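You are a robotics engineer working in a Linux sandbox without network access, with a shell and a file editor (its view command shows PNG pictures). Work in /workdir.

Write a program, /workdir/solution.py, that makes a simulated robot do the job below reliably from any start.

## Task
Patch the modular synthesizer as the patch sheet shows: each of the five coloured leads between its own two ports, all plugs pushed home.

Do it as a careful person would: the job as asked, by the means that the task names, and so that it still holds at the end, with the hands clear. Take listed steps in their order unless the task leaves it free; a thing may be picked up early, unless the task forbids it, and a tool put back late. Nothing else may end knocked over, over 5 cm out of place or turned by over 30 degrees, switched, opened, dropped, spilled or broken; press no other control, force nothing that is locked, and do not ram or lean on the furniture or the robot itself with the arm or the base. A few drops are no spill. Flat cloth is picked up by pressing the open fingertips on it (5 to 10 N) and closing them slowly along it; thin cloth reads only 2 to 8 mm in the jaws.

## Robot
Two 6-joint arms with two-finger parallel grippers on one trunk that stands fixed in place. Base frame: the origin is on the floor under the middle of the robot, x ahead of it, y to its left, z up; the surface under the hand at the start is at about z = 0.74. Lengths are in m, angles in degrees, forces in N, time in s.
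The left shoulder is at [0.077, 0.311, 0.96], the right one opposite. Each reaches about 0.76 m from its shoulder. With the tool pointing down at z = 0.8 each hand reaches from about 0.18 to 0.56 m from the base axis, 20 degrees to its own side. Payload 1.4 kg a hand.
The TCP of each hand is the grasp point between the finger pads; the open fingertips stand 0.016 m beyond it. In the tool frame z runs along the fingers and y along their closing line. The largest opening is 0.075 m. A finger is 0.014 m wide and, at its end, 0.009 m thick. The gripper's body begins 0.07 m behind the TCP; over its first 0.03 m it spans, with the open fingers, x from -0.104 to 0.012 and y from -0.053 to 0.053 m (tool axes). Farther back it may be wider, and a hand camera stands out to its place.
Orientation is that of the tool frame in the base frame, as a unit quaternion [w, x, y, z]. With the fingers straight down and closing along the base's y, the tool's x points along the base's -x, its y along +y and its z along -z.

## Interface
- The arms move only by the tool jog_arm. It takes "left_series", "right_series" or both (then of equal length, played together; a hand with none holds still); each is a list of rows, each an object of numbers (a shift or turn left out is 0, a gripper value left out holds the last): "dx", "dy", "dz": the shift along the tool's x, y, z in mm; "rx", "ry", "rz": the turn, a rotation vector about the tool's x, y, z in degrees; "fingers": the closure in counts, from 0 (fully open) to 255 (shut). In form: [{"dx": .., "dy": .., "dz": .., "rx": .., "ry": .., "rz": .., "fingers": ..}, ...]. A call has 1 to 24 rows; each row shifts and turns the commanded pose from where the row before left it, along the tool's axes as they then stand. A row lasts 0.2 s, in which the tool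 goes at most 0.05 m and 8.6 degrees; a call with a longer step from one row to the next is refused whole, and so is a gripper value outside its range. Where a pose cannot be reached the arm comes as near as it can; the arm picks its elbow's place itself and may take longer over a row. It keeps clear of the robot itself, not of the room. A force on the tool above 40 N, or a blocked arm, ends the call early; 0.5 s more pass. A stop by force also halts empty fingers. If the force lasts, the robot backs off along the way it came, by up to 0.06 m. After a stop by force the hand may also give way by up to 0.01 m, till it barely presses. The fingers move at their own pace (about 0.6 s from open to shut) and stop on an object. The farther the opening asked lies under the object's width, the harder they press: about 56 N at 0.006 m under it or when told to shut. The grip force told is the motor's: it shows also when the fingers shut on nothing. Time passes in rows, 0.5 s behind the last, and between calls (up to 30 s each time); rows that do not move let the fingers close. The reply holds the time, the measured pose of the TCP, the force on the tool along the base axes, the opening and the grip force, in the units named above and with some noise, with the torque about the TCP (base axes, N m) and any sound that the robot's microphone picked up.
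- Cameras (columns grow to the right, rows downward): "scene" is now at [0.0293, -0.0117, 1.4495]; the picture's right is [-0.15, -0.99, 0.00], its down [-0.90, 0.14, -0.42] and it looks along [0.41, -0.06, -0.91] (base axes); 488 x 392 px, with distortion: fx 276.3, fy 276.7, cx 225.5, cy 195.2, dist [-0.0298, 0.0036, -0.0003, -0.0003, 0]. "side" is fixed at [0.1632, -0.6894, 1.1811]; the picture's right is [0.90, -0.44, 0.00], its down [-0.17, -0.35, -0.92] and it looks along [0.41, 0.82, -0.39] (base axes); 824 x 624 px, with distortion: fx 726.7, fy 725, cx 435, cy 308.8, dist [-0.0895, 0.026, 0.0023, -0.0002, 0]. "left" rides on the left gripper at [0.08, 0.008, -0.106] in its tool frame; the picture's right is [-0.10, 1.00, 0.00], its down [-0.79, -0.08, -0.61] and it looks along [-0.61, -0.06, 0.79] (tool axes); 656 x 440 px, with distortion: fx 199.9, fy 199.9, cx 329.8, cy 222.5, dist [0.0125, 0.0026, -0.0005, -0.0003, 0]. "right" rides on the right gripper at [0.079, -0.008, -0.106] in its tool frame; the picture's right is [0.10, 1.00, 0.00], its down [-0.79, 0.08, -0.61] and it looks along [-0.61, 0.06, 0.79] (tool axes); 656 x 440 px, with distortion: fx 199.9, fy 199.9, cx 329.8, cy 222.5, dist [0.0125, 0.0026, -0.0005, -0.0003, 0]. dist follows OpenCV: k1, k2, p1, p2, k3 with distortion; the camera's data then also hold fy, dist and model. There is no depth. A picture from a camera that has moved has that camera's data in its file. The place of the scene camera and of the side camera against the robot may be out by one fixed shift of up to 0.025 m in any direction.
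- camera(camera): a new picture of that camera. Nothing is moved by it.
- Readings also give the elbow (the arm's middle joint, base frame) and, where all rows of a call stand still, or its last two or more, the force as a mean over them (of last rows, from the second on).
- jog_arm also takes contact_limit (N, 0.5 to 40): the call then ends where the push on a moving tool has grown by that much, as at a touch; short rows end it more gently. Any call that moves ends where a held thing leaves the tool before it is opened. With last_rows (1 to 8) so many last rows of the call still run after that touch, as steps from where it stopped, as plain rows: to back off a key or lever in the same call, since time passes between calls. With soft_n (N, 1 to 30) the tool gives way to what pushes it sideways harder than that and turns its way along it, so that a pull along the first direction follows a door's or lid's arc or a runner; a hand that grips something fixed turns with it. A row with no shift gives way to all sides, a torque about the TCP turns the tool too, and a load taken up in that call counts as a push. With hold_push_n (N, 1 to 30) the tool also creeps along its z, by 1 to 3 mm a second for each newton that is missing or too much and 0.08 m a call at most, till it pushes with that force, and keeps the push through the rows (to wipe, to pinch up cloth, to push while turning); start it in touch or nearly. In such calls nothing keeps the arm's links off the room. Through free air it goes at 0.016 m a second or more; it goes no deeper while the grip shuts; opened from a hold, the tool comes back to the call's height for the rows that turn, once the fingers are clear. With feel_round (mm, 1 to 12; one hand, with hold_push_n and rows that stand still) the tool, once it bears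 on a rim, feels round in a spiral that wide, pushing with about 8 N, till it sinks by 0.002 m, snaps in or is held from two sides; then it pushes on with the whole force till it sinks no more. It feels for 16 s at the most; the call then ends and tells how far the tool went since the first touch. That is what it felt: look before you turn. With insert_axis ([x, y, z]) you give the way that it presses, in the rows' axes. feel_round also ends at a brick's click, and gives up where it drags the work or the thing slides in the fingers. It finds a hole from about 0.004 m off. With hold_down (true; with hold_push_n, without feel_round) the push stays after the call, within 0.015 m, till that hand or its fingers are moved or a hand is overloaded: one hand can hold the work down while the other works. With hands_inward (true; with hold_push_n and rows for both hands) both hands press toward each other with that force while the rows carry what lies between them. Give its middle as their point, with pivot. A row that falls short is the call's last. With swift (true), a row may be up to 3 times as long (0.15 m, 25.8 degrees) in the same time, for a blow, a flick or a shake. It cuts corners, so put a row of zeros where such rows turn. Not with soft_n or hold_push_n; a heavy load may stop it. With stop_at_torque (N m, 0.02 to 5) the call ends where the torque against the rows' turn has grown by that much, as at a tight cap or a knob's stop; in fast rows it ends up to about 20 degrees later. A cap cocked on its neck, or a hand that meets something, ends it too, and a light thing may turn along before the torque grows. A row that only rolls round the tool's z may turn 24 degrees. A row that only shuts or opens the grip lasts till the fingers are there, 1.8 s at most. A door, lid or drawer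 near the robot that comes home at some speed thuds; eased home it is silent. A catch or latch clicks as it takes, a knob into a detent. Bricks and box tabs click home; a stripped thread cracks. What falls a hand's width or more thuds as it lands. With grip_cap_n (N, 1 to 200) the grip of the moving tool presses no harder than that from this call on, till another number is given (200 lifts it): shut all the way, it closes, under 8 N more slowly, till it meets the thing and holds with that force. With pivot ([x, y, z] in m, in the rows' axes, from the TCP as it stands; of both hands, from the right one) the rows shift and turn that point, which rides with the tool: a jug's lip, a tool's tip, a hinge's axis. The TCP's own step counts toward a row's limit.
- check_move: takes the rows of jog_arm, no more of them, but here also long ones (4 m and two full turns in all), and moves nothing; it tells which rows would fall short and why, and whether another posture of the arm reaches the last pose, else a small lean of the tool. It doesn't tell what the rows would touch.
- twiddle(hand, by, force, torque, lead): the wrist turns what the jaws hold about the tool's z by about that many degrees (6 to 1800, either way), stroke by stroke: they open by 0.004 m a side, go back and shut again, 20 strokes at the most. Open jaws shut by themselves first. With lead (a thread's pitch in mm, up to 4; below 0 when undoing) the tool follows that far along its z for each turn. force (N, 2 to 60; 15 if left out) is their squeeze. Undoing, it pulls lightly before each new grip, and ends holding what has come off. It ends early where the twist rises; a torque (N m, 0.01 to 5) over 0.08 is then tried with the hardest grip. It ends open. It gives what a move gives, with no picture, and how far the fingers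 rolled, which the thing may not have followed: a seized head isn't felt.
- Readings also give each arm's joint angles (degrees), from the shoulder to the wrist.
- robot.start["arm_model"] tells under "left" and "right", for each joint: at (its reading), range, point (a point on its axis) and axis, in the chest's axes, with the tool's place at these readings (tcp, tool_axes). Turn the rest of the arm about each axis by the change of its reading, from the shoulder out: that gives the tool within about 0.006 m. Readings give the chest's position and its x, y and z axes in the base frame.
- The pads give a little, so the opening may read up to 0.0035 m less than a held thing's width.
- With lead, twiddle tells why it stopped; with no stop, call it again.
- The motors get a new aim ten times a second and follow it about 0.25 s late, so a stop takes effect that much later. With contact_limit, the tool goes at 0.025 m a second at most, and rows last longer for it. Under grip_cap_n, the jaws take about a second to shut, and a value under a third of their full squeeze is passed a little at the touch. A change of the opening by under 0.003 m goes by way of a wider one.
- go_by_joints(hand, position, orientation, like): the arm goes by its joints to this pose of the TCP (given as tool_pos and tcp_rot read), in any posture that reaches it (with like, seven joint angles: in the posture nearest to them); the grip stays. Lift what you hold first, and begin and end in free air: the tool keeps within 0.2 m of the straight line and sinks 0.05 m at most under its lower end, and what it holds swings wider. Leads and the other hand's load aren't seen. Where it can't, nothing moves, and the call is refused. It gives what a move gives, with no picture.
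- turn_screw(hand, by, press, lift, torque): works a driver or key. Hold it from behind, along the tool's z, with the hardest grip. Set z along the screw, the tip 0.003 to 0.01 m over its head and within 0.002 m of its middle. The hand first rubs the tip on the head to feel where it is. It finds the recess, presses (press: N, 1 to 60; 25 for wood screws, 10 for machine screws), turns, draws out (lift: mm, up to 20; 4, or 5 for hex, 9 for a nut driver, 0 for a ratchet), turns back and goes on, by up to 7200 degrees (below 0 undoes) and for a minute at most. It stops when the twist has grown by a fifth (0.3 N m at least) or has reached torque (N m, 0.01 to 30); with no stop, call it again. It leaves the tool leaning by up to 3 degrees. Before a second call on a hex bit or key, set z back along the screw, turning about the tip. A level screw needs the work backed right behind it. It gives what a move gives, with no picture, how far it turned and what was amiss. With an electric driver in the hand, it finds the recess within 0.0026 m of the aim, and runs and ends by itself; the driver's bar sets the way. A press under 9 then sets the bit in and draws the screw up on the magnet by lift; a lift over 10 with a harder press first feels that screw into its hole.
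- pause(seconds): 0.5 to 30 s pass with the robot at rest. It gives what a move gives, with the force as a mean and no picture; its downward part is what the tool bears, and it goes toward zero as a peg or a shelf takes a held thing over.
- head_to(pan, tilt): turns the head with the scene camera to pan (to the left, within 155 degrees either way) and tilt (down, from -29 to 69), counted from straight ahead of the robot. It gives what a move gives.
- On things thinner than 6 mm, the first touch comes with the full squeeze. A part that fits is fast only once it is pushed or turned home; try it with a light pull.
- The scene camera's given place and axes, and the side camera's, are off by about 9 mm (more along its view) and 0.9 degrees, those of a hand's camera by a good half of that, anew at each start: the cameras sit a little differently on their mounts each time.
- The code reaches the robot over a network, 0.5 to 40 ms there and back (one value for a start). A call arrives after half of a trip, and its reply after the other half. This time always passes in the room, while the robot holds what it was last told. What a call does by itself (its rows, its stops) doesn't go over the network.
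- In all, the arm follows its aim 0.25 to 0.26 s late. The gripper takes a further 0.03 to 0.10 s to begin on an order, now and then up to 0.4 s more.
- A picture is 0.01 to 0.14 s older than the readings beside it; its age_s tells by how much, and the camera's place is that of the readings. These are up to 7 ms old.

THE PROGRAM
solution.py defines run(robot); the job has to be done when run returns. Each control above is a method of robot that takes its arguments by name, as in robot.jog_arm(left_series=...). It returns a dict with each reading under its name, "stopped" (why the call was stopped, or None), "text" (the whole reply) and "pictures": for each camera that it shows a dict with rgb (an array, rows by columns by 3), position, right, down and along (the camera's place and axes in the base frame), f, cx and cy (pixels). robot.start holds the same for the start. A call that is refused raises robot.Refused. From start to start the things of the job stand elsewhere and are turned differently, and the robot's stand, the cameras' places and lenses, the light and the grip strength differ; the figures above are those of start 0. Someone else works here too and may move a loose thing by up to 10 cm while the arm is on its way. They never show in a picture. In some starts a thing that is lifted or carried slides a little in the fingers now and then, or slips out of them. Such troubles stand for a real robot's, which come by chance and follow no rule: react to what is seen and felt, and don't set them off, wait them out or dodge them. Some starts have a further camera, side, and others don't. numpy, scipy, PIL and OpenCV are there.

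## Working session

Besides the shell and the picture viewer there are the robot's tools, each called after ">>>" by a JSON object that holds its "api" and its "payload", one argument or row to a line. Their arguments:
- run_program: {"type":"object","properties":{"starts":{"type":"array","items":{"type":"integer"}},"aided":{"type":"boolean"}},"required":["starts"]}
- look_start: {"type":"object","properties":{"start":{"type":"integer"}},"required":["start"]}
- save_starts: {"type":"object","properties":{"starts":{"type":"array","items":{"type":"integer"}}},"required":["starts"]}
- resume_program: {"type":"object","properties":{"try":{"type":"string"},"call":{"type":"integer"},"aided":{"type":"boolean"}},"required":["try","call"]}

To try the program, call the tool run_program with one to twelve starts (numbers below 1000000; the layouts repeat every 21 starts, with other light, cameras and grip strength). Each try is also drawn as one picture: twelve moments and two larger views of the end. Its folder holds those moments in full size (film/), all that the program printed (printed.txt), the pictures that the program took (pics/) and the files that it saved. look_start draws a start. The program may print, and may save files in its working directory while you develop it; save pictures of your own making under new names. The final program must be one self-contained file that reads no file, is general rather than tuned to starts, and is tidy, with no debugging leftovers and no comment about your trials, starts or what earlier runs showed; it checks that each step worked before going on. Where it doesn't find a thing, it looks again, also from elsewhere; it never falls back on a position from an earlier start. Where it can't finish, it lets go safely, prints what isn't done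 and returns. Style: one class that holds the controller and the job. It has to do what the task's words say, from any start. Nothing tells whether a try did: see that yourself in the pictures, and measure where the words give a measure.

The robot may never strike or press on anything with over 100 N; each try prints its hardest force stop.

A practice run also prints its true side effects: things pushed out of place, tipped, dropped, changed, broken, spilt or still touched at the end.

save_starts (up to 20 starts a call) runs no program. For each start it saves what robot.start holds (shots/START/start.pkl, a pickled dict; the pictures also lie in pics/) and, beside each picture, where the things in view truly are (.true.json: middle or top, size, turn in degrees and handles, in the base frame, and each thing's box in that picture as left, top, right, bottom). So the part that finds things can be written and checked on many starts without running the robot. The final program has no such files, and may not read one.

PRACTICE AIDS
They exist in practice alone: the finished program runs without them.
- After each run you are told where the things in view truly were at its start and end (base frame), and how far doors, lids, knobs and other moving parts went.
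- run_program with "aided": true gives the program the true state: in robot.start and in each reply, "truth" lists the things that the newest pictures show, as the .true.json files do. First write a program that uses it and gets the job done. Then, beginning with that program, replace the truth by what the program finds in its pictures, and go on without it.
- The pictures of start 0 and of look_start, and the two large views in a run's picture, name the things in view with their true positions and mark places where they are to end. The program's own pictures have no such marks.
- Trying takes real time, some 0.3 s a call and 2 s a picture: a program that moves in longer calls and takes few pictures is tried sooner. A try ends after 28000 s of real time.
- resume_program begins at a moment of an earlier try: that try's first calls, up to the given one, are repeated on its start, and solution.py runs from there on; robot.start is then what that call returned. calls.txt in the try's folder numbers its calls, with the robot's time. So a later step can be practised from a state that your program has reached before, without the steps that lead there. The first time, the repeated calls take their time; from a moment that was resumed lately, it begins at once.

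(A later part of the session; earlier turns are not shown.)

```bash
cd /workdir; cat src/b_panel.py src/c_motion.py src/d_calib.py src/e_look.py
```

```text
class Setback(Exception):
    """A step did not work; the job goes on from how things then stand."""


class Patcher:
    """The controller of both arms, and the job."""

    def __init__(self, robot):
        self.robot = robot
        self.texture = draw_panel()
        self.state = np.zeros(39)
        self.doubt = np.diag(np.r_[SYNTH_SPREAD, ARM_SPREAD, ARM_SPREAD] ** 2)
        self.snapped = False
        self.table = {}
        self.standing = {}
        self.home = set()
        self.came_out = set()
        self.tried = []
        self.kinked = False
        self.bumps = 0
        self.arms = {}
        for hand in HANDS:
            model = robot.start["arm_model"][hand]
            chest = np.array(robot.start["chest position"])
            used = [0, 1, 3, 4, 5, 6]
            self.arms[hand] = SimpleNamespace(
                held=None, joints=np.radians(model["at"])[used],
                zero=np.radians(model["at"])[used], limits=np.radians(model["range"])[used],
                points=np.array(model["point"])[used] + chest, axes=unit(np.array(model["axis"])[used]),
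                tool=frame(np.array(model["tcp"]) + chest,
                           Rotation.from_matrix(np.array(model["tool_axes"]).T).as_matrix()))
        self.take_readings(robot.start)
        for hand, arm in self.arms.items():
            arm.command, arm.stance = arm.read, stance_of(arm.read)
            arm.mount = np.linalg.inv(arm.read) @ make_view(robot.start["pictures"][hand]).pose

    # Seeing the panel

    def find_synth(self, view):
        """The panel's pose and the match's quality, from a wide view."""
        step = 0.0025
        template = cv2.resize(blur(self.texture, 5), None, fx=TEXEL / step, fy=TEXEL / step,
                              interpolation=cv2.INTER_AREA)
        template = template - blur(template, 5)
        xs, ys = np.arange(-0.25, 0.25, step), np.arange(-0.5, 0.5, step)
        best = (-1, None)
        for yaw in range(-45, 46, 2):
            plane = frame([0.55, 0, PANEL_Z], turn(Z, yaw))
            flat = sample(view.grey, project(view, carry(plane, grid(xs, ys, 0.0))))
            place, score = peak(cv2.matchTemplate(flat - blur(flat, 5), template, cv2.TM_CCOEFF_NORMED))
            if score > best[0]:
                middle = place[::-1] * step + (xs[0], ys[0]) + TEXTURE_HALF
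                best = (score, plane @ frame([*middle, 0]))
        return best[1], best[0]

    def render_panel(self, view, pose):
        """How the panel would look from a camera at this pose."""
        local = np.linalg.inv(pose) @ self.synth
        x, y = TEXEL / 2 - np.array(TEXTURE_HALF)
        to_panel = np.array([[0, TEXEL, x], [TEXEL, 0, y], [0, 0, 1]])
        finer = np.array([[3, 0, 1], [0, 5, 2], [0, 0, 1]])
        height, width = view.grey.shape
        image = cv2.warpPerspective(self.texture, finer @ view.lens @ local[:3, [0, 1, 3]] @ to_panel,
                                    (3 * width, 5 * height), borderValue=0.3)
        return blur(cv2.resize(image, (width, height), interpolation=cv2.INTER_AREA), 0.7)

    def match_marks(self, view, pose, reach):
        """Finds the panel's marks within about reach of their places: points, pixels, and errors in pixels."""
        expected = self.render_panel(view, pose)
        limit = np.array(view.grey.shape[::-1])
        covered = [tuple(PORTS[port][:2]) for port in self.standing]
        found = []
        for x, y, length, width, error in MARKS:
            point = carry(self.synth, (x, y, 0))
            corners = grid(x + np.array([-length, length]), y + np.array([-width, width]), 0.0)
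            box = project(view, carry(self.synth, corners), pose)
            low, high = np.floor(box.min((0, 1)) - 3).astype(int), np.ceil(box.max((0, 1)) + 4).astype(int)
            if (x, y) in covered or (low < 0).any() or (high > limit).any() or (high - low).min() < 10:
                continue
            scale = view.lens[0, 0] / ((point - pose[:3, 3]) @ pose[:3, 2])
            margin = int(2 + reach * (scale + 500))
            first, last = np.maximum(low - margin, 0), np.minimum(high + margin, limit)
            place, score = peak(cv2.matchTemplate(
                view.grey[first[1]:last[1], first[0]:last[0]],
                expected[low[1]:high[1], low[0]:high[0]], cv2.TM_CCOEFF_NORMED))
            if score > 0.55:
                found.append([*point, *project(view, point, pose) + place + first - low,
                              np.hypot(0.2, scale * error) / score ** 2])
        found = np.reshape(found, (-1, 6))
        return found[:, :3], found[:, 3:5], found[:, 5]

    def register(self, view, reach):
        """The marks of the panel (its own axes) that agree on one camera pose, with their pixels and errors."""
        pose = view.pose
        spread = np.r_[[0.012] * 3, [0.05] * 3]
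        for reach, slack in ((reach, 7), (0.004, 3.5), (0.001, 2.5)):
            points, pixels, errors = self.match_marks(view, pose, reach)
            if len(points) < 4:
                return None

            def misses(x):
                return (project(view, points, nudge(pose, x * spread)) - pixels) / errors[:, None]
            now = misses(np.zeros(6))
            slopes = np.stack([(misses(1e-3 * d) - now) * 1e3 for d in np.eye(6)], axis=-1)
            triples = np.array(list(combinations(range(len(points)), 3)))
            a, b = slopes[triples].reshape(-1, 6, 6), -now[triples].reshape(-1, 6, 1)
            guesses = np.linalg.solve(a.transpose(0, 2, 1) @ a + 2 * np.eye(6), a.transpose(0, 2, 1) @ b)[..., 0]
            gaps = np.linalg.norm(np.einsum("nij,gj->gni", slopes, guesses) + now, axis=-1)
            votes = np.maximum(1 - (gaps / slack) ** 2, 0).sum(1) - 0.1 * (guesses ** 2).sum(1)
            good = gaps[votes.argmax()] < slack
            offset = twist_between(view.pose, pose) / spread
            pose = nudge(pose, spread * least_squares(lambda x: np.r_[misses(x)[good].ravel(), 0.7 * (x + offset)],
                                                      guesses[votes.argmax()], loss="soft_l1").x)
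        good = np.linalg.norm(misses(np.zeros(6)), axis=1) < 2.5
        if good.sum() < 6:
            return None
        return SimpleNamespace(points=carry(np.linalg.inv(self.synth), points[good]), pixels=pixels[good],
                               errors=errors[good], pose=pose)

    # Moving the arms

    def forward(self, hand, joints):
        """The tool's pose at these joint angles, and its twist per joint."""
        arm = self.arms[hand]
        turns = Rotation.from_rotvec(arm.axes * (joints - arm.zero)[:, None]).as_matrix()
        moved, points, axes = np.eye(4), [], []
        for point, axis, rotation in zip(arm.points, arm.axes, turns):
            points.append(carry(moved, point))
            axes.append(moved[:3, :3] @ axis)
            moved = moved @ frame(point - rotation @ point, rotation)
        pose = moved @ arm.tool
        return pose, np.vstack([np.cross(axes, pose[:3, 3] - points).T, np.transpose(axes)])

    def inverse(self, hand, pose, joints, error=0.0):
        """Joint angles that come nearest to a pose, and by how much they miss it."""
        arm = self.arms[hand]
        weights = np.r_[1, 1, 1, 0.2, 0.2, 0.2]
        low, high = arm.limits.T + error + np.radians([[4, 4, 15, 4, 4, 4], [-4] * 6])
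        for _ in range(30):
            reached, slopes = self.forward(hand, joints)
            miss = weights * twist_between(reached, pose)
            if np.linalg.norm(miss) < 2e-5:
                break
            slopes = slopes * weights[:, None]
            for _ in range(2):
                step = np.linalg.solve(slopes.T @ slopes + 1e-5 * np.eye(6), slopes.T @ miss)
                slopes = slopes * np.where(step > 0, joints < high, joints > low)
            joints = np.clip(joints + step * min(1, 0.35 / abs(step).max()), low, high)
        return joints, np.linalg.norm(miss)

    def sag(self, hand, joints):
        pose, slopes = self.forward(hand, joints)
        return SAG * (slopes.T @ np.r_[-Z, np.cross(0.09 * pose[:3, 2], Z)])

    def take_readings(self, reply):
        for hand, arm in self.arms.items():
            w, x, y, z = reply[hand + "_tcp_rot"]
            arm.read = frame(reply[hand + "_tool_pos"], Rotation.from_quat([x, y, z, w]).as_matrix())
            told = np.radians(reply[hand + "_joint angles"])[[0, 1, 3, 4, 5, 6]]
            joints = self.inverse(hand, arm.read, told)[0]
            self.forget_play(hand, joints - arm.joints)
            arm.joints, arm.sag = joints, self.sag(hand, joints)
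            arm.width = reply[hand + "_width"]
            arm.force = np.array(reply[hand + "_force"])
        self.snapped |= any(line.startswith("heard") and "snap" in line for line in reply["text"].splitlines())

    def play(self, paths, fingers=None):
        """Sends commanded poses as rows, cutting long steps; tells whether they ran to the end."""
        steps = list(zip(*paths.values()))
        while steps:
            series = {hand: [] for hand in paths}
            while steps and max(map(len, series.values())) < 24:
                twists = [twist_between(self.arms[hand].command, pose) for hand, pose in zip(paths, steps[0])]
                cuts = int(np.linalg.norm(np.reshape(twists, (-1, 2, 3)) / [[0.047], [0.142]], axis=2).max()) + 1
                for hand, twist in zip(paths, twists):
                    series[hand].append(self.next_row(hand, twist / cuts, fingers))
                steps = steps[cuts == 1:]
            reply = self.robot.jog_arm(**{hand + "_series": rows for hand, rows in series.items()})
            self.take_readings(reply)
            for hand in paths:
                arm = self.arms[hand]
                if reply["stopped"]:
                    arm.command, arm.stance = arm.read, stance_of(self.pose(hand))
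                elif hand + " hand out of reach" in reply["text"]:
                    self.go_by_joints(hand, arm.read)
            self.check_grips()
            if reply["stopped"]:
                return False
        return True

    def next_row(self, hand, twist, fingers):
        arm = self.arms[hand]
        step = np.linalg.inv(arm.command) @ nudge(arm.command, twist)
        arm.command = arm.command @ step
        values = np.r_[1000 * step[:3, 3], Rotation.from_matrix(step[:3, :3]).as_rotvec(degrees=True)]
        row = dict(zip(("dx", "dy", "dz", "rx", "ry", "rz"), map(float, values)))
        return row if fingers is None else {**row, "fingers": fingers}

    def go_by_joints(self, hand, pose):
        """Commands a pose outright, so that it is known again what the rows add to."""
        arm = self.arms[hand]
        x, y, z, w = Rotation.from_matrix(pose[:3, :3]).as_quat().tolist()
        like = np.insert(np.degrees(self.inverse(hand, pose, arm.joints)[0]), 2, 0).tolist()
        try:
            self.take_readings(self.robot.go_by_joints(
                hand=hand, position=pose[:3, 3].tolist(), orientation=[w, x, y, z], like=like))
            arm.command = pose
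        except self.robot.Refused:
            arm.command = arm.read

    def has_hold(self, hand, held):
        least, most = CABLE_WIDTHS if held.by_cable else PLUG_WIDTHS
        return least < self.arms[hand].width < most

    def check_grips(self):
        for hand, arm in self.arms.items():
            if arm.held and not self.has_hold(hand, arm.held):
                arm.held = None
                raise Setback(f"the {hand} hand lost its plug")

    def motor_angles(self, hand, pose):
        """The joint readings at which the tool truly has this pose."""
        arm = self.arms[hand]
        error = self.state[OFFSET[hand]] + self.state[PLAY[hand]]
        joints = self.inverse(hand, pose, arm.joints + error, error)[0]
        return joints - error - self.sag(hand, joints)

    def move(self, pace=1.0, fingers=None, **routes):
        """Takes the hands together through their stances."""
        corners = np.array([[self.arms[hand].stance, *map(in_full, route if np.ndim(route[0]) else [route])]
                            for hand, route in routes.items()])
        paths = {hand: [] for hand in routes}
        for start, end in zip(corners.swapaxes(0, 1), corners.swapaxes(0, 1)[1:]):
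            span = end - start
            rows = max(np.linalg.norm(span[:, :3], axis=1).max() / 0.04,
                       np.linalg.norm(span[:, 3:], axis=1).max() / 7.5)
            for share in np.linspace(0, 1, int(rows / pace) + 2)[1:]:
                for hand, stance in zip(routes, start + share * span):
                    pose = tool_pose(shifted(stance, self.off_trunk(hand, stance) * X))
                    paths[hand].append(self.forward(hand, self.motor_angles(hand, pose))[0])
        for hand, route in zip(routes, corners):
            self.arms[hand].stance = route[-1]
        if not self.play(paths, fingers):
            self.bumps += 1
            raise Setback("an arm was stopped on its way")

    def settle(self, hand, within=0.0015):
        """Brings a hand to rest on its stance against the friction of its joints; tells how far off it stays."""
        arm = self.arms[hand]
        goal = tool_pose(arm.stance)
        for _ in range(4):
            miss = twist_between(self.pose(hand), goal)
            if np.linalg.norm(miss[:3]) < within:
                break
            slopes = self.forward(hand, arm.joints)[1] * np.r_[1, 1, 1, 0.1, 0.1, 0.1][:, None]
            needed = np.linalg.solve(slopes.T @ slopes + 1e-3 * np.eye(6), slopes.T @ np.r_[miss[:3], 0.1 * miss[3:]])
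            lead = self.inverse(hand, arm.command, arm.joints)[0] - arm.joints
            way = np.sign(needed)
            push = np.where(abs(needed) > 0.0007, way * np.maximum(way * lead, 0.6 * FRICTION_LAG), 0.5 * lead)
            self.play({hand: [self.forward(hand, arm.joints + needed + push)[0]]})
        return np.linalg.norm(self.pose(hand)[:3, 3] - goal[:3, 3])

    def camera_place(self, hand, stance):
        return carry(tool_pose(stance), self.arms[hand].mount[:3, 3])

    def off_trunk(self, hand, stance):
        """How far a stance has to come forward for the hand's camera to clear the robot's base."""
        x, _, z = self.camera_place(hand, stance)
        return max(min(TRUNK_X - x, 3 * (TRUNK_Z - z)), 0)

    def reaches(self, hand, stance):
        """Whether a hand can take this stance, with its camera clear of the table and of the robot's base."""
        return (self.camera_place(hand, stance)[2] > TABLE_Z + 0.033 and not self.off_trunk(hand, stance)
                and self.inverse(hand, tool_pose(stance), self.arms[hand].joints)[1] < 0.0005)

    def release(self, hand, fingers=AJAR):
        self.arms[hand].held = None
        self.play({hand: [self.arms[hand].command]}, fingers)

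    def holders(self):
        return [hand for hand in HANDS if self.arms[hand].held]

    def grasp(self, hand, plug):
        """Shuts the fingers on a plug that has this pose; tells whether they hold it."""
        arm = self.arms[hand]
        local = np.linalg.inv(self.pose(hand)) @ plug
        self.play({hand: [arm.command]}, SHUT)
        held = held_as(plug_pose(local[:3, 3] * (1, 0, 1), unit(local[:3, 2] * (1, 0, 1)), turn(Y, -90) @ local[:3, 2]))
        arm.held = held if self.has_hold(hand, held) else None
        return bool(arm.held)

    def wait(self, seconds):
        self.take_readings(self.robot.pause(seconds=seconds))
        self.check_grips()

    # Knowing where the synthesizer, the hands and their cameras truly are

    @property
    def synth(self):
        return frame([*self.state[:2], PANEL_Z], turn(Z, np.degrees(self.state[2])))

    def hole(self, port):
        return carry(self.synth, PORTS[port])

    def off_synth(self, points):
        """How far points lie outside the synthesizer's outline."""
        return (abs(carry(np.linalg.inv(self.synth), points)[..., :2]) - SYNTH_HALF).max(axis=-1)

    def pose(self, hand):
        """Where the tool truly is, as far as the pictures have shown."""
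        arm = self.arms[hand]
        return self.forward(hand, arm.joints + arm.sag + self.state[OFFSET[hand]] + self.state[PLAY[hand]])[0]

    def mount(self, hand):
        return nudge(self.arms[hand].mount, self.state[MOUNT[hand]])

    def forget_play(self, hand, travel):
        """The farther a joint has turned, the less is known of where it lies in its play."""
        kept = np.ones(len(self.state))
        kept[PLAY[hand]] = np.exp(-abs(travel) / 0.03)
        self.state *= kept
        self.doubt *= np.outer(kept, kept)
        self.doubt[PLAY[hand], PLAY[hand]] += np.diag((1 - kept[PLAY[hand]] ** 2) * PLAY_SPREAD ** 2)

    def forget_synth(self, pose):
        self.state[SYNTH] = *pose[:2, 3], np.radians(bearing(pose[:3, 0]))
        self.doubt[SYNTH], self.doubt[:, SYNTH] = 0, 0
        self.doubt[SYNTH, SYNTH] = np.diag(SYNTH_SPREAD ** 2)

    def learn(self, misses, parts):
        """A Kalman step on misses (in standard deviations) that depend on these parts of the state."""
        before = self.state.copy()
        for _ in range(3):
            now = misses()
            slopes = np.zeros((len(now), len(before)))
            for k in np.r_[parts]:
                self.state[k] += 1e-5
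                slopes[:, k] = (misses() - now) / 1e-5
                self.state[k] -= 1e-5
            gain = np.linalg.solve(slopes @ self.doubt @ slopes.T + np.eye(len(now)), slopes @ self.doubt).T
            self.state = before + gain @ (slopes @ (self.state - before) - now)
        step = self.state - before
        surprise = step @ np.linalg.solve(self.doubt + 1e-14 * np.eye(len(step)), step)
        self.doubt = self.doubt - gain @ slopes @ self.doubt
        self.doubt = (self.doubt + self.doubt.T) / 2
        return surprise

    def learn_from_panel(self, hand, view, marks):
        def misses():
            pixels = project(view, carry(self.synth, marks.points), self.pose(hand) @ self.mount(hand))
            return ((pixels - marks.pixels) / marks.errors[:, None]).ravel()
        return self.learn(misses, (SYNTH, OFFSET[hand], PLAY[hand], MOUNT[hand]))

    def learn_from_fingertips(self, hand, view, pixels):
        self.learn(lambda: (project(view, FINGERTIPS, self.mount(hand)) - pixels).ravel() / 0.5, (MOUNT[hand],))

    def find_fingertips(self, views):
        """Where the two open fingertips show: they alone are dark in every view."""
        grey = np.max([view.grey / np.median(view.grey) for view in views], axis=0)
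        cx, cy = views[0].lens[:2, 2].astype(int)
        top, left, zoom = cy - 70, cx - 100, 4
        grey = cv2.resize(grey[top:cy + 40, left:cx + 100], None, fx=zoom, fy=zoom, interpolation=cv2.INTER_CUBIC)
        dark, light = np.percentile(grey[-30 * zoom:], 15), np.median(grey[:50 * zoom])
        _, labels = cv2.connectedComponents((grey < 0.55 * dark + 0.45 * light).astype(np.uint8))
        tips = []
        for first in (0, 100 * zoom):
            half = labels[:, first:first + 100 * zoom]
            counts = np.bincount(half[-1], minlength=2)
            rows, columns = np.nonzero(half == 1 + counts[1:].argmax())
            if not len(rows):
                return None
            apex = np.array([first + columns[rows < rows.min() + 2 * zoom].mean(), rows.min()])
            tips.append((apex + 0.5) / zoom - 0.5 + (left, top))
        return np.array(tips)

    def picture(self, camera):
        view = make_view(self.robot.camera(camera=camera)["pictures"][camera])
        view.table = self.table.get(camera)
        return view

    def place_view(self, hand, view, reach=0.012):
        """Gives a hand's view its true pose, learning from the panel where that shows well."""
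        view.pose = self.pose(hand) @ self.mount(hand)
        view.marks = self.register(view, reach) if view.pose[2, 3] > PANEL_Z + 0.028 else None
        if view.marks:
            known = self.state.copy(), self.doubt.copy()
            view.surprise = self.learn_from_panel(hand, view, view.marks)
            if view.surprise > 40:
                (self.state, self.doubt), view.marks = known, None
            view.pose = self.pose(hand) @ self.mount(hand)
        return view

    def look(self, hand):
        return self.place_view(hand, self.picture(hand))

    def watch_synth(self, hand):
        """A look that has to show the panel; if that isn't where it was, the head seeks it anew."""
        view = self.look(hand)
        if not view.marks:
            pose, quality = self.find_synth(self.picture("scene"))
            self.forget_synth(self.head_error @ pose if quality > 0.3 else self.synth)
            if not self.place_view(hand, view, 0.025).marks:
                raise Setback("the panel is not where it was")
        return view

    def prepare(self):
        """Parks the arms, finds the synthesizer and learns how arms and cameras truly stand."""
        for hand, arm in self.arms.items():
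            self.go_by_joints(hand, tool_pose(sided(hand, PARK)))
            arm.stance = stance_of(arm.command)
        for pan, tilt in HEAD_VIEWS:
            self.robot.head_to(pan=pan, tilt=tilt)
            seen, quality = self.find_synth(self.picture("scene"))
            if quality > 0.3:
                break
        else:
            raise Setback("the synthesizer is not to be seen")
        self.forget_synth(seen)
        views = {hand: [make_view(self.robot.start["pictures"][hand])] for hand in HANDS}
        for stance in SURVEY:
            self.move(fingers=OPEN, **{hand: sided(hand, stance) for hand in HANDS})
            for hand in HANDS:
                views[hand].append(self.place_view(hand, self.picture(hand), 0.025))
        if sum(bool(view.marks) for hand in HANDS for view in views[hand][1:]) < 3:
            raise Setback("the panel's ports are not to be made out")
        self.head_error = self.synth @ np.linalg.inv(seen)
        for hand in HANDS:
            self.table[hand] = self.table_colour(views[hand][1])
            tips = self.find_fingertips(views[hand])
            if tips is not None:
                self.learn_from_fingertips(hand, views[hand][0], tips)
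```

```bash
cd /workdir; cat src/f_plug.py src/g_fetch.py
```

```text
    # Seeing plugs

    def seek_plugs(self, view, colour, middles, axes, lying=False):
        """The best separate matches, as (score, middle, axis), among these middles and axes."""
        gy, gx = np.gradient(blur(edge_colours(view), 0.6), axis=(0, 1))
        field = np.dstack([(gx * gx - gy * gy).sum(2), 2 * (gx * gy).sum(2)])
        field = blur(field / ((gx * gx + gy * gy).sum(2, keepdims=True) + 0.02 ** 2), 0.6)
        dye = tint(view, colour, lying)
        probes = middles[:, None] + np.outer([0, 0.008], axes.mean(0))
        middles = middles[sample(dye, project(view, probes)).max(1) > 0.4]
        inner = np.array([-11, -5, 3, 9, -21, -29, -36, 19, 33])[:, None] / 1000
        shares = np.array([1, 1, 1, 1, 0.5, 0.5, 0.5, -0.5, -0.5]) / 5.5

        def edges_at(pixels, normals):
            nx, ny = normals[..., 0], normals[..., 1]
            return (sample(field, pixels) * np.stack([nx * nx - ny * ny, 2 * nx * ny], -1)).sum(-1)
        found = []
        for axis in axes if len(middles) else ():
            fill = sample(dye, project(view, middles[:, None] + inner * axis)) @ shares
            likely = np.nonzero(fill > min(0.3, 0.6 * fill.max()))[0]
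            if len(likely):
                scores = edges_at(*outline(view, middles[likely], axis[None])) @ OUTLINE_SHARES
                scores *= 0.5 + 0.5 * fill[likely]
                top = np.argsort(-scores)[:200]
                pixels, normals = outline(view, middles[likely[top]], axis[None], BARE)
                stray = edges_at(pixels, normals).clip(0) + lying * sample(dye, pixels)
                found += zip(scores[top] - 0.3 * stray.mean(axis=1), middles[likely[top]], [axis] * len(top))
        best = []
        while found and len(best) < 5:
            best.append(max(found, key=lambda match: match[0]))
            apart = np.cross([match[1] - best[-1][1] for match in found], unit(best[-1][1] - view.pose[:3, 3]))
            found = list(compress(found, np.linalg.norm(apart, axis=1) > 0.011))
        return best

    def trace_edges(self, view, colours, dye, plug, reach):
        """The edge nearest to each point of a plug's outline: place, direction and trust."""
        pixels, normals = outline(view, plug[:3, 3], plug[:3, 2])
        steps = np.arange(-6, 6.1, 0.5)
        lines = pixels[:, None] + steps[:, None] * normals[:, None]
        along = (normals[:, ::-1] * (1, -1) * np.where(OUTLINE[:, 2:3], 0.5, 1.5))[:, None]
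        profiles = sum(sample(colours, lines + k * along) for k in (-1, 0, 1)) / 3
        slopes = np.linalg.norm(np.gradient(profiles, 0.5, axis=1), axis=2)
        dyed = np.where(OUTLINE[:, 4:], 0.15 + 0.85 * sample(dye, lines - 1.5 * normals[:, None]), 0.7)
        merits = np.sqrt(slopes) * np.exp(-0.5 * (steps / reach) ** 2) * dyed
        merits[(slopes < np.roll(slopes, 1, 1)) | (slopes < np.roll(slopes, -1, 1)) | (abs(steps) > 5.6)] = 0
        rows, at = np.arange(len(pixels)), merits.argmax(1).clip(1, len(steps) - 2)
        a, b, c = (slopes[rows, at + k] for k in (-1, 0, 1))
        shift = steps[at] + 0.25 * (a - c) / np.minimum(a - 2 * b + c, -1e-9)
        trust = b / (b + 0.03) * dyed[rows, at] * (merits[rows, at] > 0) * sample(view.clear, pixels)
        return pixels + shift.clip(-6, 6)[:, None] * normals, normals, trust

    def fit_plug(self, views, colour, guess, spread, lying=False):
        """Fits a plug's outline in these views; gives its pose and each view's share of agreeing edges.

        The spread tells how far the guess may be off: along its own x, y and z, and about its x and y.
        """
        images = [(edge_colours(view), tint(view, colour, lying)) for view in views]
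        spread, x = np.r_[spread, 1e-9], np.zeros(6 + len(views))

        def posed(x):
            return guess @ nudge(np.eye(4), x[:6] * spread)

        def gaps(x):
            plug = posed(x)
            return np.array([((outline(view, plug[:3, 3], plug[:3, 2])[0] - places) * normals).sum(1) + 0.25 * swell
                             for view, swell, (places, normals, _) in zip(views, x[6:], edges)])
        for reach, slack in ((3, 2), (2, 1.2), (1.5, 0.8), (1, 0.6), (1, 0.6)):
            edges = [self.trace_edges(view, *image, posed(x), reach) for view, image in zip(views, images)]
            trust = np.array([edge[2] for edge in edges])
            slopes = np.stack([(gaps(x + 0.01 * d) - gaps(x)).ravel() * 100 for d in np.eye(len(x))], axis=1)
            for _ in range(3):
                now = gaps(x)
                agree = trust / (1 + (now / slack) ** 2) ** 2
                weighted = slopes.T * agree.ravel() / 0.3 ** 2
                x -= np.linalg.solve(weighted @ slopes + np.eye(len(x)), weighted @ now.ravel() + x)
        return posed(x), agree @ OUTLINE_SHARES

    def refind_plug(self, views, colour, guess, reach, spread, lying=False):
        """Like fit_plug, but first seeks in the first view, as far as reach along the guess's y and z."""
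        steps = np.arange(-reach, reach, 0.0005 if reach < 0.01 else 0.001)
        middles = carry(guess, grid(steps, steps, 0.0).reshape(-1, 3)[:, ::-1])
        axes = np.array([guess[:3, :3] @ turn(X, angle) @ Z for angle in (-8, -4, 0, 4, 8)])
        for _, middle, axis in self.seek_plugs(views[0], colour, middles, axes, lying)[:1]:
            return self.fit_plug(views, colour, plug_pose(middle, axis, guess[:3, 0]), spread, lying)
        return guess, np.zeros(len(views))

    def seek_hanging(self, view, colour, guess, lean):
        sight = heading(bearing(guess - view.pose[:3, 3]))
        sheet = grid(np.arange(-0.04, 0.04, 0.0012), np.arange(-0.07, 0.07, 0.0012), 0.0).reshape(-1, 3)
        sheet = carry(plug_pose(guess, -Z, sight), sheet[:, ::-1])
        axes = np.array([turn(sight, angle) @ -Z for angle in range(-lean, lean + 1, 6)])
        return self.seek_plugs(view, colour, np.vstack([sheet + depth * sight for depth in (-0.03, 0.03)]), axes)

    def find_hanging(self, views, colour, guess):
        """A hanging plug on which two views agree, with its share of agreeing edges."""
        eyes = np.array([view.pose[:3, 3] for view in views])
        best = (None, 0)
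        for first, second in product(*[view.matches for view in views]):
            rays = np.array([first[1], second[1]]) - eyes
            ends = eyes + rays * np.linalg.lstsq(rays.T * (1, -1), eyes[1] - eyes[0], rcond=None)[0][:, None]
            near = np.linalg.norm((ends[0] - guess) / (0.09, 0.09, 0.065)) < 1
            if near and np.linalg.norm(ends[0] - ends[1]) < 0.005:
                normals = unit(np.cross(rays, [first[2], second[2]]))
                level = normals[:, :2]
                lean = np.linalg.solve(level.T @ level + 0.1 * np.eye(2), level.T @ normals[:, 2])
                start = plug_pose(ends.mean(axis=0), unit(np.r_[lean, -1]), X)
                plug, shares = self.fit_plug(views, colour, start, [0.004] * 3 + [0.1] * 2)
                if plug[2, 3] > PANEL_Z + (0.022 if self.off_synth(plug[:3, 3]) < 0.01 else -0.005):
                    best = max(best, (plug, shares.mean()), key=lambda fit: fit[1])
        return best

    def hide_fingers(self, view, hand):
        """Marks the part of a view that a hand's nearer finger covers."""
        side = np.sign(carry(np.linalg.inv(self.pose(hand)), view.pose[:3, 3])[1])
        corners = carry(self.pose(hand), [(x, side * y, z) for x, z in FINGER for y in (0.005, 0.012)])
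        cv2.fillConvexPoly(view.clear, cv2.convexHull(project(view, corners).round().astype(np.int32)), 0)

    def table_colour(self, view):
        spots = sample(view.rgb, project(view, grid(np.arange(0.3, 0.45, 0.01), np.arange(-0.2, 0.2, 0.01), TABLE_Z)))
        spots = spots.reshape(-1, 3)
        shade = spots.mean(axis=1)
        return np.median(spots[shade > 0.6 * np.percentile(shade, 80)], axis=0)

    # Getting both plugs of a lead into the hands

    def find_lying(self, view, colour):
        """The plugs of a lead that this view shows lying flat on the table."""
        eye = view.pose[:3, 3]
        xs, ys = np.arange(0.16, 0.64, 0.0015), np.arange(-0.48, 0.48, 0.0015)
        spots = grid(xs, ys, TABLE_Z + PLUG_RADIUS).reshape(-1, 3)
        spots = spots[np.linalg.norm(spots - eye, axis=1) < 0.44]
        over_panel = spots + (eye - spots) * (PANEL_Z - spots[:, 2:]) / (eye[2] - spots[:, 2:])
        spots = spots[(self.off_synth(spots) > 0) & (self.off_synth(over_panel) > 0)]
        axes = np.array([heading(angle) for angle in range(0, 360, 10)])
        fits = [self.fit_plug([view], colour, plug_pose(middle, axis), [0.0005, 0.002, 0.002, 0.1, 0.01], lying=True)
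                for score, middle, axis in self.seek_plugs(view, colour, spots, axes, lying=True) if score > 0.2]
        return [(plug, share) for plug, (share,) in fits if share > 0.42]

    def room_for_fingers(self, view, spot, yaw):
        """How much lies in the way of fingertips on either side of a spot, and where each has most room."""
        along, across = np.arange(-0.05, 0.08, 0.001), np.arange(-0.08, 0.0801, 0.001)
        points = carry(frame(spot, turn(Z, yaw)), grid(along, across, 0.0))
        light = np.log(sample(view.rgb, project(view, points)) / view.table + 0.1).astype(np.float32)
        ground = cv2.medianBlur((128 + 50 * light).clip(0, 255).astype(np.uint8), 91) / 50 - 128 / 50
        plain = cv2.erode(np.float32(~differs(light - ground, 0.15)), np.ones((5, 5))) + 0.01
        ground = blur(light * plain[..., None], 9) / blur(plain, 9)[..., None]
        taken = differs(light - ground, 0.13)[abs(along + 0.004) < 0.011].mean(axis=0)
        costs, gaps = zip(*[min((taken[(0.0075 < side * across) & (side * across < gap + 0.0105)].sum() / 13
                                 + 10 * abs(gap - 0.013), gap) for gap in np.arange(0.008, 0.0181, 0.001))
                            for side in (1, -1)])
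        return sum(costs), gaps

    def crowding(self, views, stance):
        """How much of a hand in this stance lies in the synthesizer, or where all views show something bulky."""
        points = carry(tool_pose(stance), HULL)
        pixels = [project(view, points) for view in views]
        free = np.any([sample(1 - view.bulky, at) > 0.5 for view, at in zip(views, pixels)], axis=0)
        seen = np.any([sample(view.clear, at) > 0.5 for view, at in zip(views, pixels)], axis=0)
        outside = self.off_synth(points)
        in_synth = (outside < 0) & (points[:, 2] < PANEL_Z + (0.04 if self.standing else 0.01))
        return 0.1 * in_synth.sum() + 0.15 * (seen & ~free & (outside > 0.035)).sum()

    def ways_to_pick(self, view, plug, doubt):
        """The ways in which the hands can come down on a lying plug or on its cable.

        Once a lead has given trouble, a grip that needs no hand-over is offered as well.
        """
        for turned, behind in product((0, 180), (0, BY_CABLE)):
            spot, yaw = carry(plug, -behind * Z), bearing(turn(Z, turned) @ plug[:3, 2])
            if abs(yaw) > 100:
                continue
            cost = (doubt + self.room_for_fingers(view, spot, yaw)[0] + turned / 600 + 9 * behind
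                    + 0.4 * sum(np.linalg.norm(spot - tried) < 0.02 for tried in self.tried))
            direct = [LEAN_BACK] if self.tried and turned and not behind else []
            pitches = direct + ([8, 20, 32, -10, -25] if behind else [20, 32, 8, -10, -25])
            for hand in HANDS:
                stances = (astride(spot + 0.01 * Z, yaw, pitch) for pitch in pitches)
                stances = (stance for stance in stances
                           if all(self.reaches(hand, shifted(stance, (-0.005, 0, up))) for up in (-0.012, 0.095)))
                for stance in islice(stances, 1 + len(direct)):
                    awkward = -0.25 if stance[4] in direct else max(abs(stance[4] - 14) - 6, 0) / 70
                    yield SimpleNamespace(hand=hand, plug=plug, turned=turned, behind=behind, stance=stance,
                                          cost=cost + awkward - 0.3 * SIDE[hand] * spot[1])

    def choose_plug(self, colour):
        """Looks over the table until it finds an end of this lead that is easy to get at."""
        views, ways = [], []
        for stance in OVERVIEWS:
            self.move(fingers=OPEN, **{hand: sided(hand, stance) for hand in HANDS})
            for hand in HANDS:
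                view = self.watch_synth(hand) if stance == OVERVIEWS[0] else self.look(hand)
                view.bulky = bulky_parts(view)
                views.append(view)
                for plug, share in self.find_lying(view, colour):
                    ways += self.ways_to_pick(view, plug, 2 * max(0.58 - share, 0))
            costs = [way.cost + self.crowding(views, way.stance) for way in ways]
            if ways and min(costs) < 0.3 + 0.03 * len(views):
                break
        if not ways:
            raise Setback(f"no {colour} plug is to be seen within reach")
        return ways[np.argmin(costs)]

    def pick_up(self, colour):
        """Takes one end of a lead from the table, from above."""
        way = self.choose_plug(colour)
        hand, (yaw, pitch) = way.hand, way.stance[3:]
        self.tried.append(carry(way.plug, -way.behind * Z))
        over = (way.plug[:3, 3] - 0.01 * heading(yaw))[:2]
        self.move(**{OTHER[hand]: sided(OTHER[hand], PARK)})
        self.move(fingers=AJAR, **{hand: [[*over, 0.92, yaw, pitch], [*over, 0.85, yaw, pitch]]})
        view = self.look(hand)
        plug, (share,) = self.refind_plug([view], colour, way.plug, 0.012,
                                          [0.0007, 0.002, 0.002, 0.1, 0.01], lying=True)
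        if share < 0.38:
            raise Setback(f"the {colour} plug is no longer where it lay")
        spot, yaw = carry(plug, -way.behind * Z), bearing(turn(Z, way.turned) @ plug[:3, 2])
        left, right = self.room_for_fingers(view, spot, yaw)[1]
        stance = astride(spot + (left - right) / 2 * heading(yaw + 90), yaw, pitch)
        self.move(pace=0.6, fingers=round(SHUT * (1 - (left + right) / 0.075)), **{hand: shifted(stance, 0.03 * Z)})
        self.settle(hand)
        self.move(pace=0.06, **{hand: shifted(stance, 0.002 * Z)})
        if self.pose(hand)[2, 3] > plug[2, 3] + 0.019:
            raise Setback(f"something lies under the fingers beside the {colour} plug")
        if not self.grasp(hand, plug):
            raise Setback(f"the {hand} hand missed the {colour} plug")

    def lifted(self, hand, stances):
        """Stances for a hand from which a lead dangles: lower if it holds the cable, not the plug."""
        return sided(hand, stances) - self.arms[hand].held.by_cable * np.array([0, 0, BY_CABLE, 0, 0])

    def hang_up(self, hand):
        """Lifts a held plug so that the lead's other plug dangles before the robot; tells about where."""
        arm, side = self.arms[hand], SIDE[hand]
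        x, y, z, yaw, pitch, _ = arm.stance
        if arm.held.slant < 0:
            route = [[x - 0.02, y, 1.0, yaw / 2, 50],
                     *self.lifted(hand, [[0.40, y * side, 1.17, -20, 75], LIFT_LYING])]
            place = (0.372, 0.014 * side, 0.855)
        elif arm.held.slant > 85:
            route = [[x - 0.02, y, 1.0, yaw / 2, 35],
                     *self.lifted(hand, [[0.38, y * side, 1.14, -20, 40], LIFT_REVERSED])]
            place = (0.385, 0.015 * side, 0.868)
        else:
            route = list(self.lifted(hand, LIFT_UPRIGHT[1:]))
            place = (0.368, 0.02 * side, 0.818)
        clear = [x, y, max(z, 0.9 if pitch > 45 else 0.82), yaw, pitch]
        self.move(pace=0.6, **{hand: [clear, *(stance for stance in route[:-1] if stance[2] > z), route[-1]]})
        return np.array(place)

    def take_hanging(self, hand, colour):
        """Takes a lead's dangling end; where that fails, lifts it clear of whatever it may have caught on."""
        holder = OTHER[hand]
        for _ in range(2):
            if self.stalk(hand, colour, self.hang_up(holder)):
                return
            x, y, z, yaw, pitch, _ = self.arms[holder].stance
            self.move(**{hand: sided(hand, STAND_BACK[-1])})
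            self.move(pace=0.3, **{holder: [x, y, z + 0.1, yaw, min(pitch + 35, 85)]})
            self.wait(8)
        self.put_down(holder)
        raise Setback(f"the dangling {colour} plug was not caught")

    def stalk(self, hand, colour, place):
        """Seeks a plug that dangles near this place and grasps it from the side; tells whether that worked."""
        side, window = SIDE[hand], place + 0.025 * Z
        views, last, blind, failures, yaws = [], None, 0, 0, CATCH_YAWS
        self.wait(3)
        for tries, (before, above, yaw, pitch) in enumerate(GLANCES * 3):
            self.move(fingers=WIDE, **{hand: [*place - before * heading(yaw * side) + above * Z, yaw * side, pitch]})
            views.append(self.look(hand))
            views[-1].matches = self.seek_hanging(views[-1], colour, window, 42 if tries > 2 or self.kinked else 12)
            plug, share = self.find_hanging(views[-2:], colour, window) if len(views) > 1 else (None, 0)
            again = share > 0.3 and last is not None and np.linalg.norm(plug[:3, 3] - last[:3, 3]) < 0.004
            last, blind = plug, (blind + 1) * (plug is None)
            if share > 0.42 or again:
                stance = self.way_to_catch(hand, colour, plug[:3, 3], plug[:3, 2], yaws)
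                if stance is None:
                    views = [] if self.rehang(hand, colour, plug, place) else views
                elif self.catch(hand, colour, plug, stance, min(0.004 + 0.0005 * tries, 0.006)):
                    return True
                else:
                    yaws = sorted(yaws, key=lambda yaw: yaw * side == stance[3])
                failures += 1
            if blind > 5 or failures > 4:
                break
        return False

    def way_to_catch(self, hand, colour, middle, axis, yaws=CATCH_YAWS):
        """A stance, if there is any, in which the fingers stand round a dangling plug at the right slant.

        For a plug that hangs crooked the hand leans farther, to keep its body off the kinked cable.
        """
        slant, least = self.slant_for(hand, colour), np.interp(np.degrees(np.arccos(-axis[2])), (14, 26), (53, 62))
        for yaw in SIDE[hand] * np.array(yaws):
            ahead, aside, up = axis @ turn(Z, yaw)
            lean, roll = np.degrees([np.arcsin(ahead), np.arctan2(aside, -up)])
            pitch = np.clip(slant + (lean if abs(lean) > 10 else 0.6 * lean), least, least + 16)
            stance = self.around(middle, yaw, pitch, roll if abs(roll) > 8 else 0)
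            if 55 < pitch - lean < 70 and all(
                    self.reaches(hand, shifted(stance, -back * heading(yaw))) for back in (0, 0.05)):
                return stance
        return None

    def rehang(self, hand, colour, plug, place):
        """Shifts and turns the other hand so that an awkwardly dangling plug comes within this hand's means."""
        holder = OTHER[hand]
        before = self.arms[holder].stance
        middle = np.r_[place[:2], max(place[2], plug[2, 3])]
        angles = SIDE[holder] * np.array(sorted(range(-70, 71, 10), key=abs))
        for margin, pitch, angle in product((10, 0), (27, 45, 60), angles):
            stance = [*middle + turn(Z, angle) @ (before[:3] - plug[:3, 3]), before[3] + angle, max(before[4], pitch)]
            if self.reaches(holder, stance) and all(
                    self.way_to_catch(hand, colour, middle, turn(Z, angle + off) @ plug[:3, 2]) is not None
                    for off in {-margin, margin}):
                self.move(pace=0.15, **{holder: stance})
                self.wait(4)
                return True
        return False

    def catch(self, hand, colour, plug, stance, within):
        """Closes in on a dangling plug and grasps it if it hangs still; tells whether that worked."""
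        ahead = heading(stance[3])
        back = shifted(stance, -0.055 * ahead)
        self.move(pace=0.7, **{hand: [back, stance]})
        near, (share,) = self.refind_plug([self.look(hand)], colour, plug_pose(plug[:3, 3], plug[:3, 2], ahead),
                                          0.008, [0.0015, 0.002, 0.002, 0.03, 0.01])
        if share > 0.3 and np.linalg.norm(near[:3, 3] - plug[:3, 3]) < within:
            self.arms[hand].stance = self.around(near[:3, 3], *stance[3:])
            if self.settle(hand) < 0.005 and self.grasp(hand, near):
                return True
            self.release(hand, WIDE)
        self.move(**{hand: back})
        return False

    def around(self, middle, *angles):
        """The stance in which the fingers stand round a plug that has this middle."""
        return in_full([*middle - carry(tool_pose([0, 0, 0, *angles]), GRIP), *angles])

    def slant_for(self, hand, colour):
        """The lean at which a hand is to hold its plug; a far port needs more of it."""
        hole = self.hole(PATCH[colour][HANDS.index(hand)])
        for slant in range(SLANT, SLANT + 10, 2):
            if self.reaches(hand, self.around(hole + 0.01 * Z, PANEL_YAW * SIDE[hand], slant - 2)):
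                break
        return slant

    def spread(self):
        """Brings both hands down side by side, keeping the cable taut and so out of the fingers."""
        lower, upper = sorted(HANDS, key=lambda hand: self.arms[hand].stance[2])
        if self.arms[upper].stance[2] > 1.0:
            self.move(pace=0.6, **{upper: sided(upper, SPREAD_HOLDER), lower: sided(lower, SPREAD_TAKER)})
        self.move(pace=0.6, **{hand: sided(hand, INSPECT) for hand in HANDS})
        self.kinked = True

    def let_dangle(self, hand):
        """Gives up a grip that won't do for plugging in, while the other hand keeps the lead."""
        if self.arms[hand].held.slant < 0:
            self.move(pace=0.6, **{hand: self.lifted(hand, HAND_DOWN), OTHER[hand]: sided(OTHER[hand], LIFT_UPRIGHT)})
            self.release(hand, WIDE)
            self.move(**{hand: sided(hand, STAND_BACK)})
            self.wait(11)
        else:
            self.spread()
            self.move(pace=0.6, **{each: shifted(arm.stance, -0.06 * Z) for each, arm in self.arms.items()})
            self.release(hand, WIDE)
            self.draw_back(hand)

    def put_down(self, hand):
        """Lays a dangling lead on the table, drawing it sideways so that it doesn't kink."""
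        if not self.arms[OTHER[hand]].held:
            self.move(**{OTHER[hand]: sided(OTHER[hand], PARK)})
        self.move(pace=0.5, **{hand: sided(hand, PUT_DOWN)})
        self.tried.append(np.r_[self.arms[hand].stance[:2], TABLE_Z + PLUG_RADIUS])
        self.release(hand)
        self.move(**{hand: shifted(self.arms[hand].stance, (-0.02, 0, 0.12))})

    def inspect(self, colour):
        """Measures how both plugs sit in the fingers, each seen from its own hand and from the other."""
        self.spread()
        views = {hand: self.watch_synth(hand) for hand in HANDS}
        for hand in HANDS:
            own, other = views[hand], views[OTHER[hand]]
            own.pose, own.clear[:] = self.pose(hand) @ self.mount(hand), 1
            self.hide_fingers(other, hand)
            self.measure_held(hand, colour, [own, other], 0.1)
            self.measure_depth(hand, colour, [own, other])

    def measure_depth(self, hand, colour, views):
        """Tries a held plug nearer and farther along its own hand's line of sight, which only the other view tells."""
        arm, spread = self.arms[hand], [0.002, 0.001, 0.002, 0.02, 0.08]
        plug = self.pose(hand) @ arm.held.pose
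        sight, fits = unit(plug[:3, 3] - views[0].pose[:3, 3]), []
        for depth, lean in product(np.arange(-0.012, 0.013, 0.004), (-0.2, 0, 0.2)):
            fit, shares = self.fit_plug(views, colour, nudge(plug, np.r_[depth * sight, lean * plug[:3, 1]]), spread)
            fits.append((shares.mean() - abs(depth) - abs(lean) / 10, fit))
        score, fit = max(fits, key=lambda fit: fit[0])
        now = self.fit_plug(views, colour, plug, [0.0005] * 3 + [0.01] * 2)[1].mean()
        if score > now + (0.08 if colour == "white" else 0.05):
            arm.held = held_as(np.linalg.inv(self.pose(hand)) @ fit)

    def measure_held(self, hand, colour, views, tilt):
        """Fits a held plug near its last place in the fingers, or farther off if that fits clearly better."""
        arm = self.arms[hand]
        guess = self.pose(hand) @ arm.held.pose
        plug, shares = self.fit_plug(views, colour, guess, [0.001, 0.001, 0.001, 0.02, 0.2 * tilt])
        slid, better = self.refind_plug(views, colour, guess, 0.009, [0.03 * tilt + 0.0005, 0.002, 0.002, 0.05, tilt])
        if better.mean() > max(shares.mean() + 0.04, 0.28) and better.min() > 0.25:
            plug, shares = slid, better
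        if shares[0] > 0.2:
            arm.held = held_as(np.linalg.inv(self.pose(hand)) @ plug)
```

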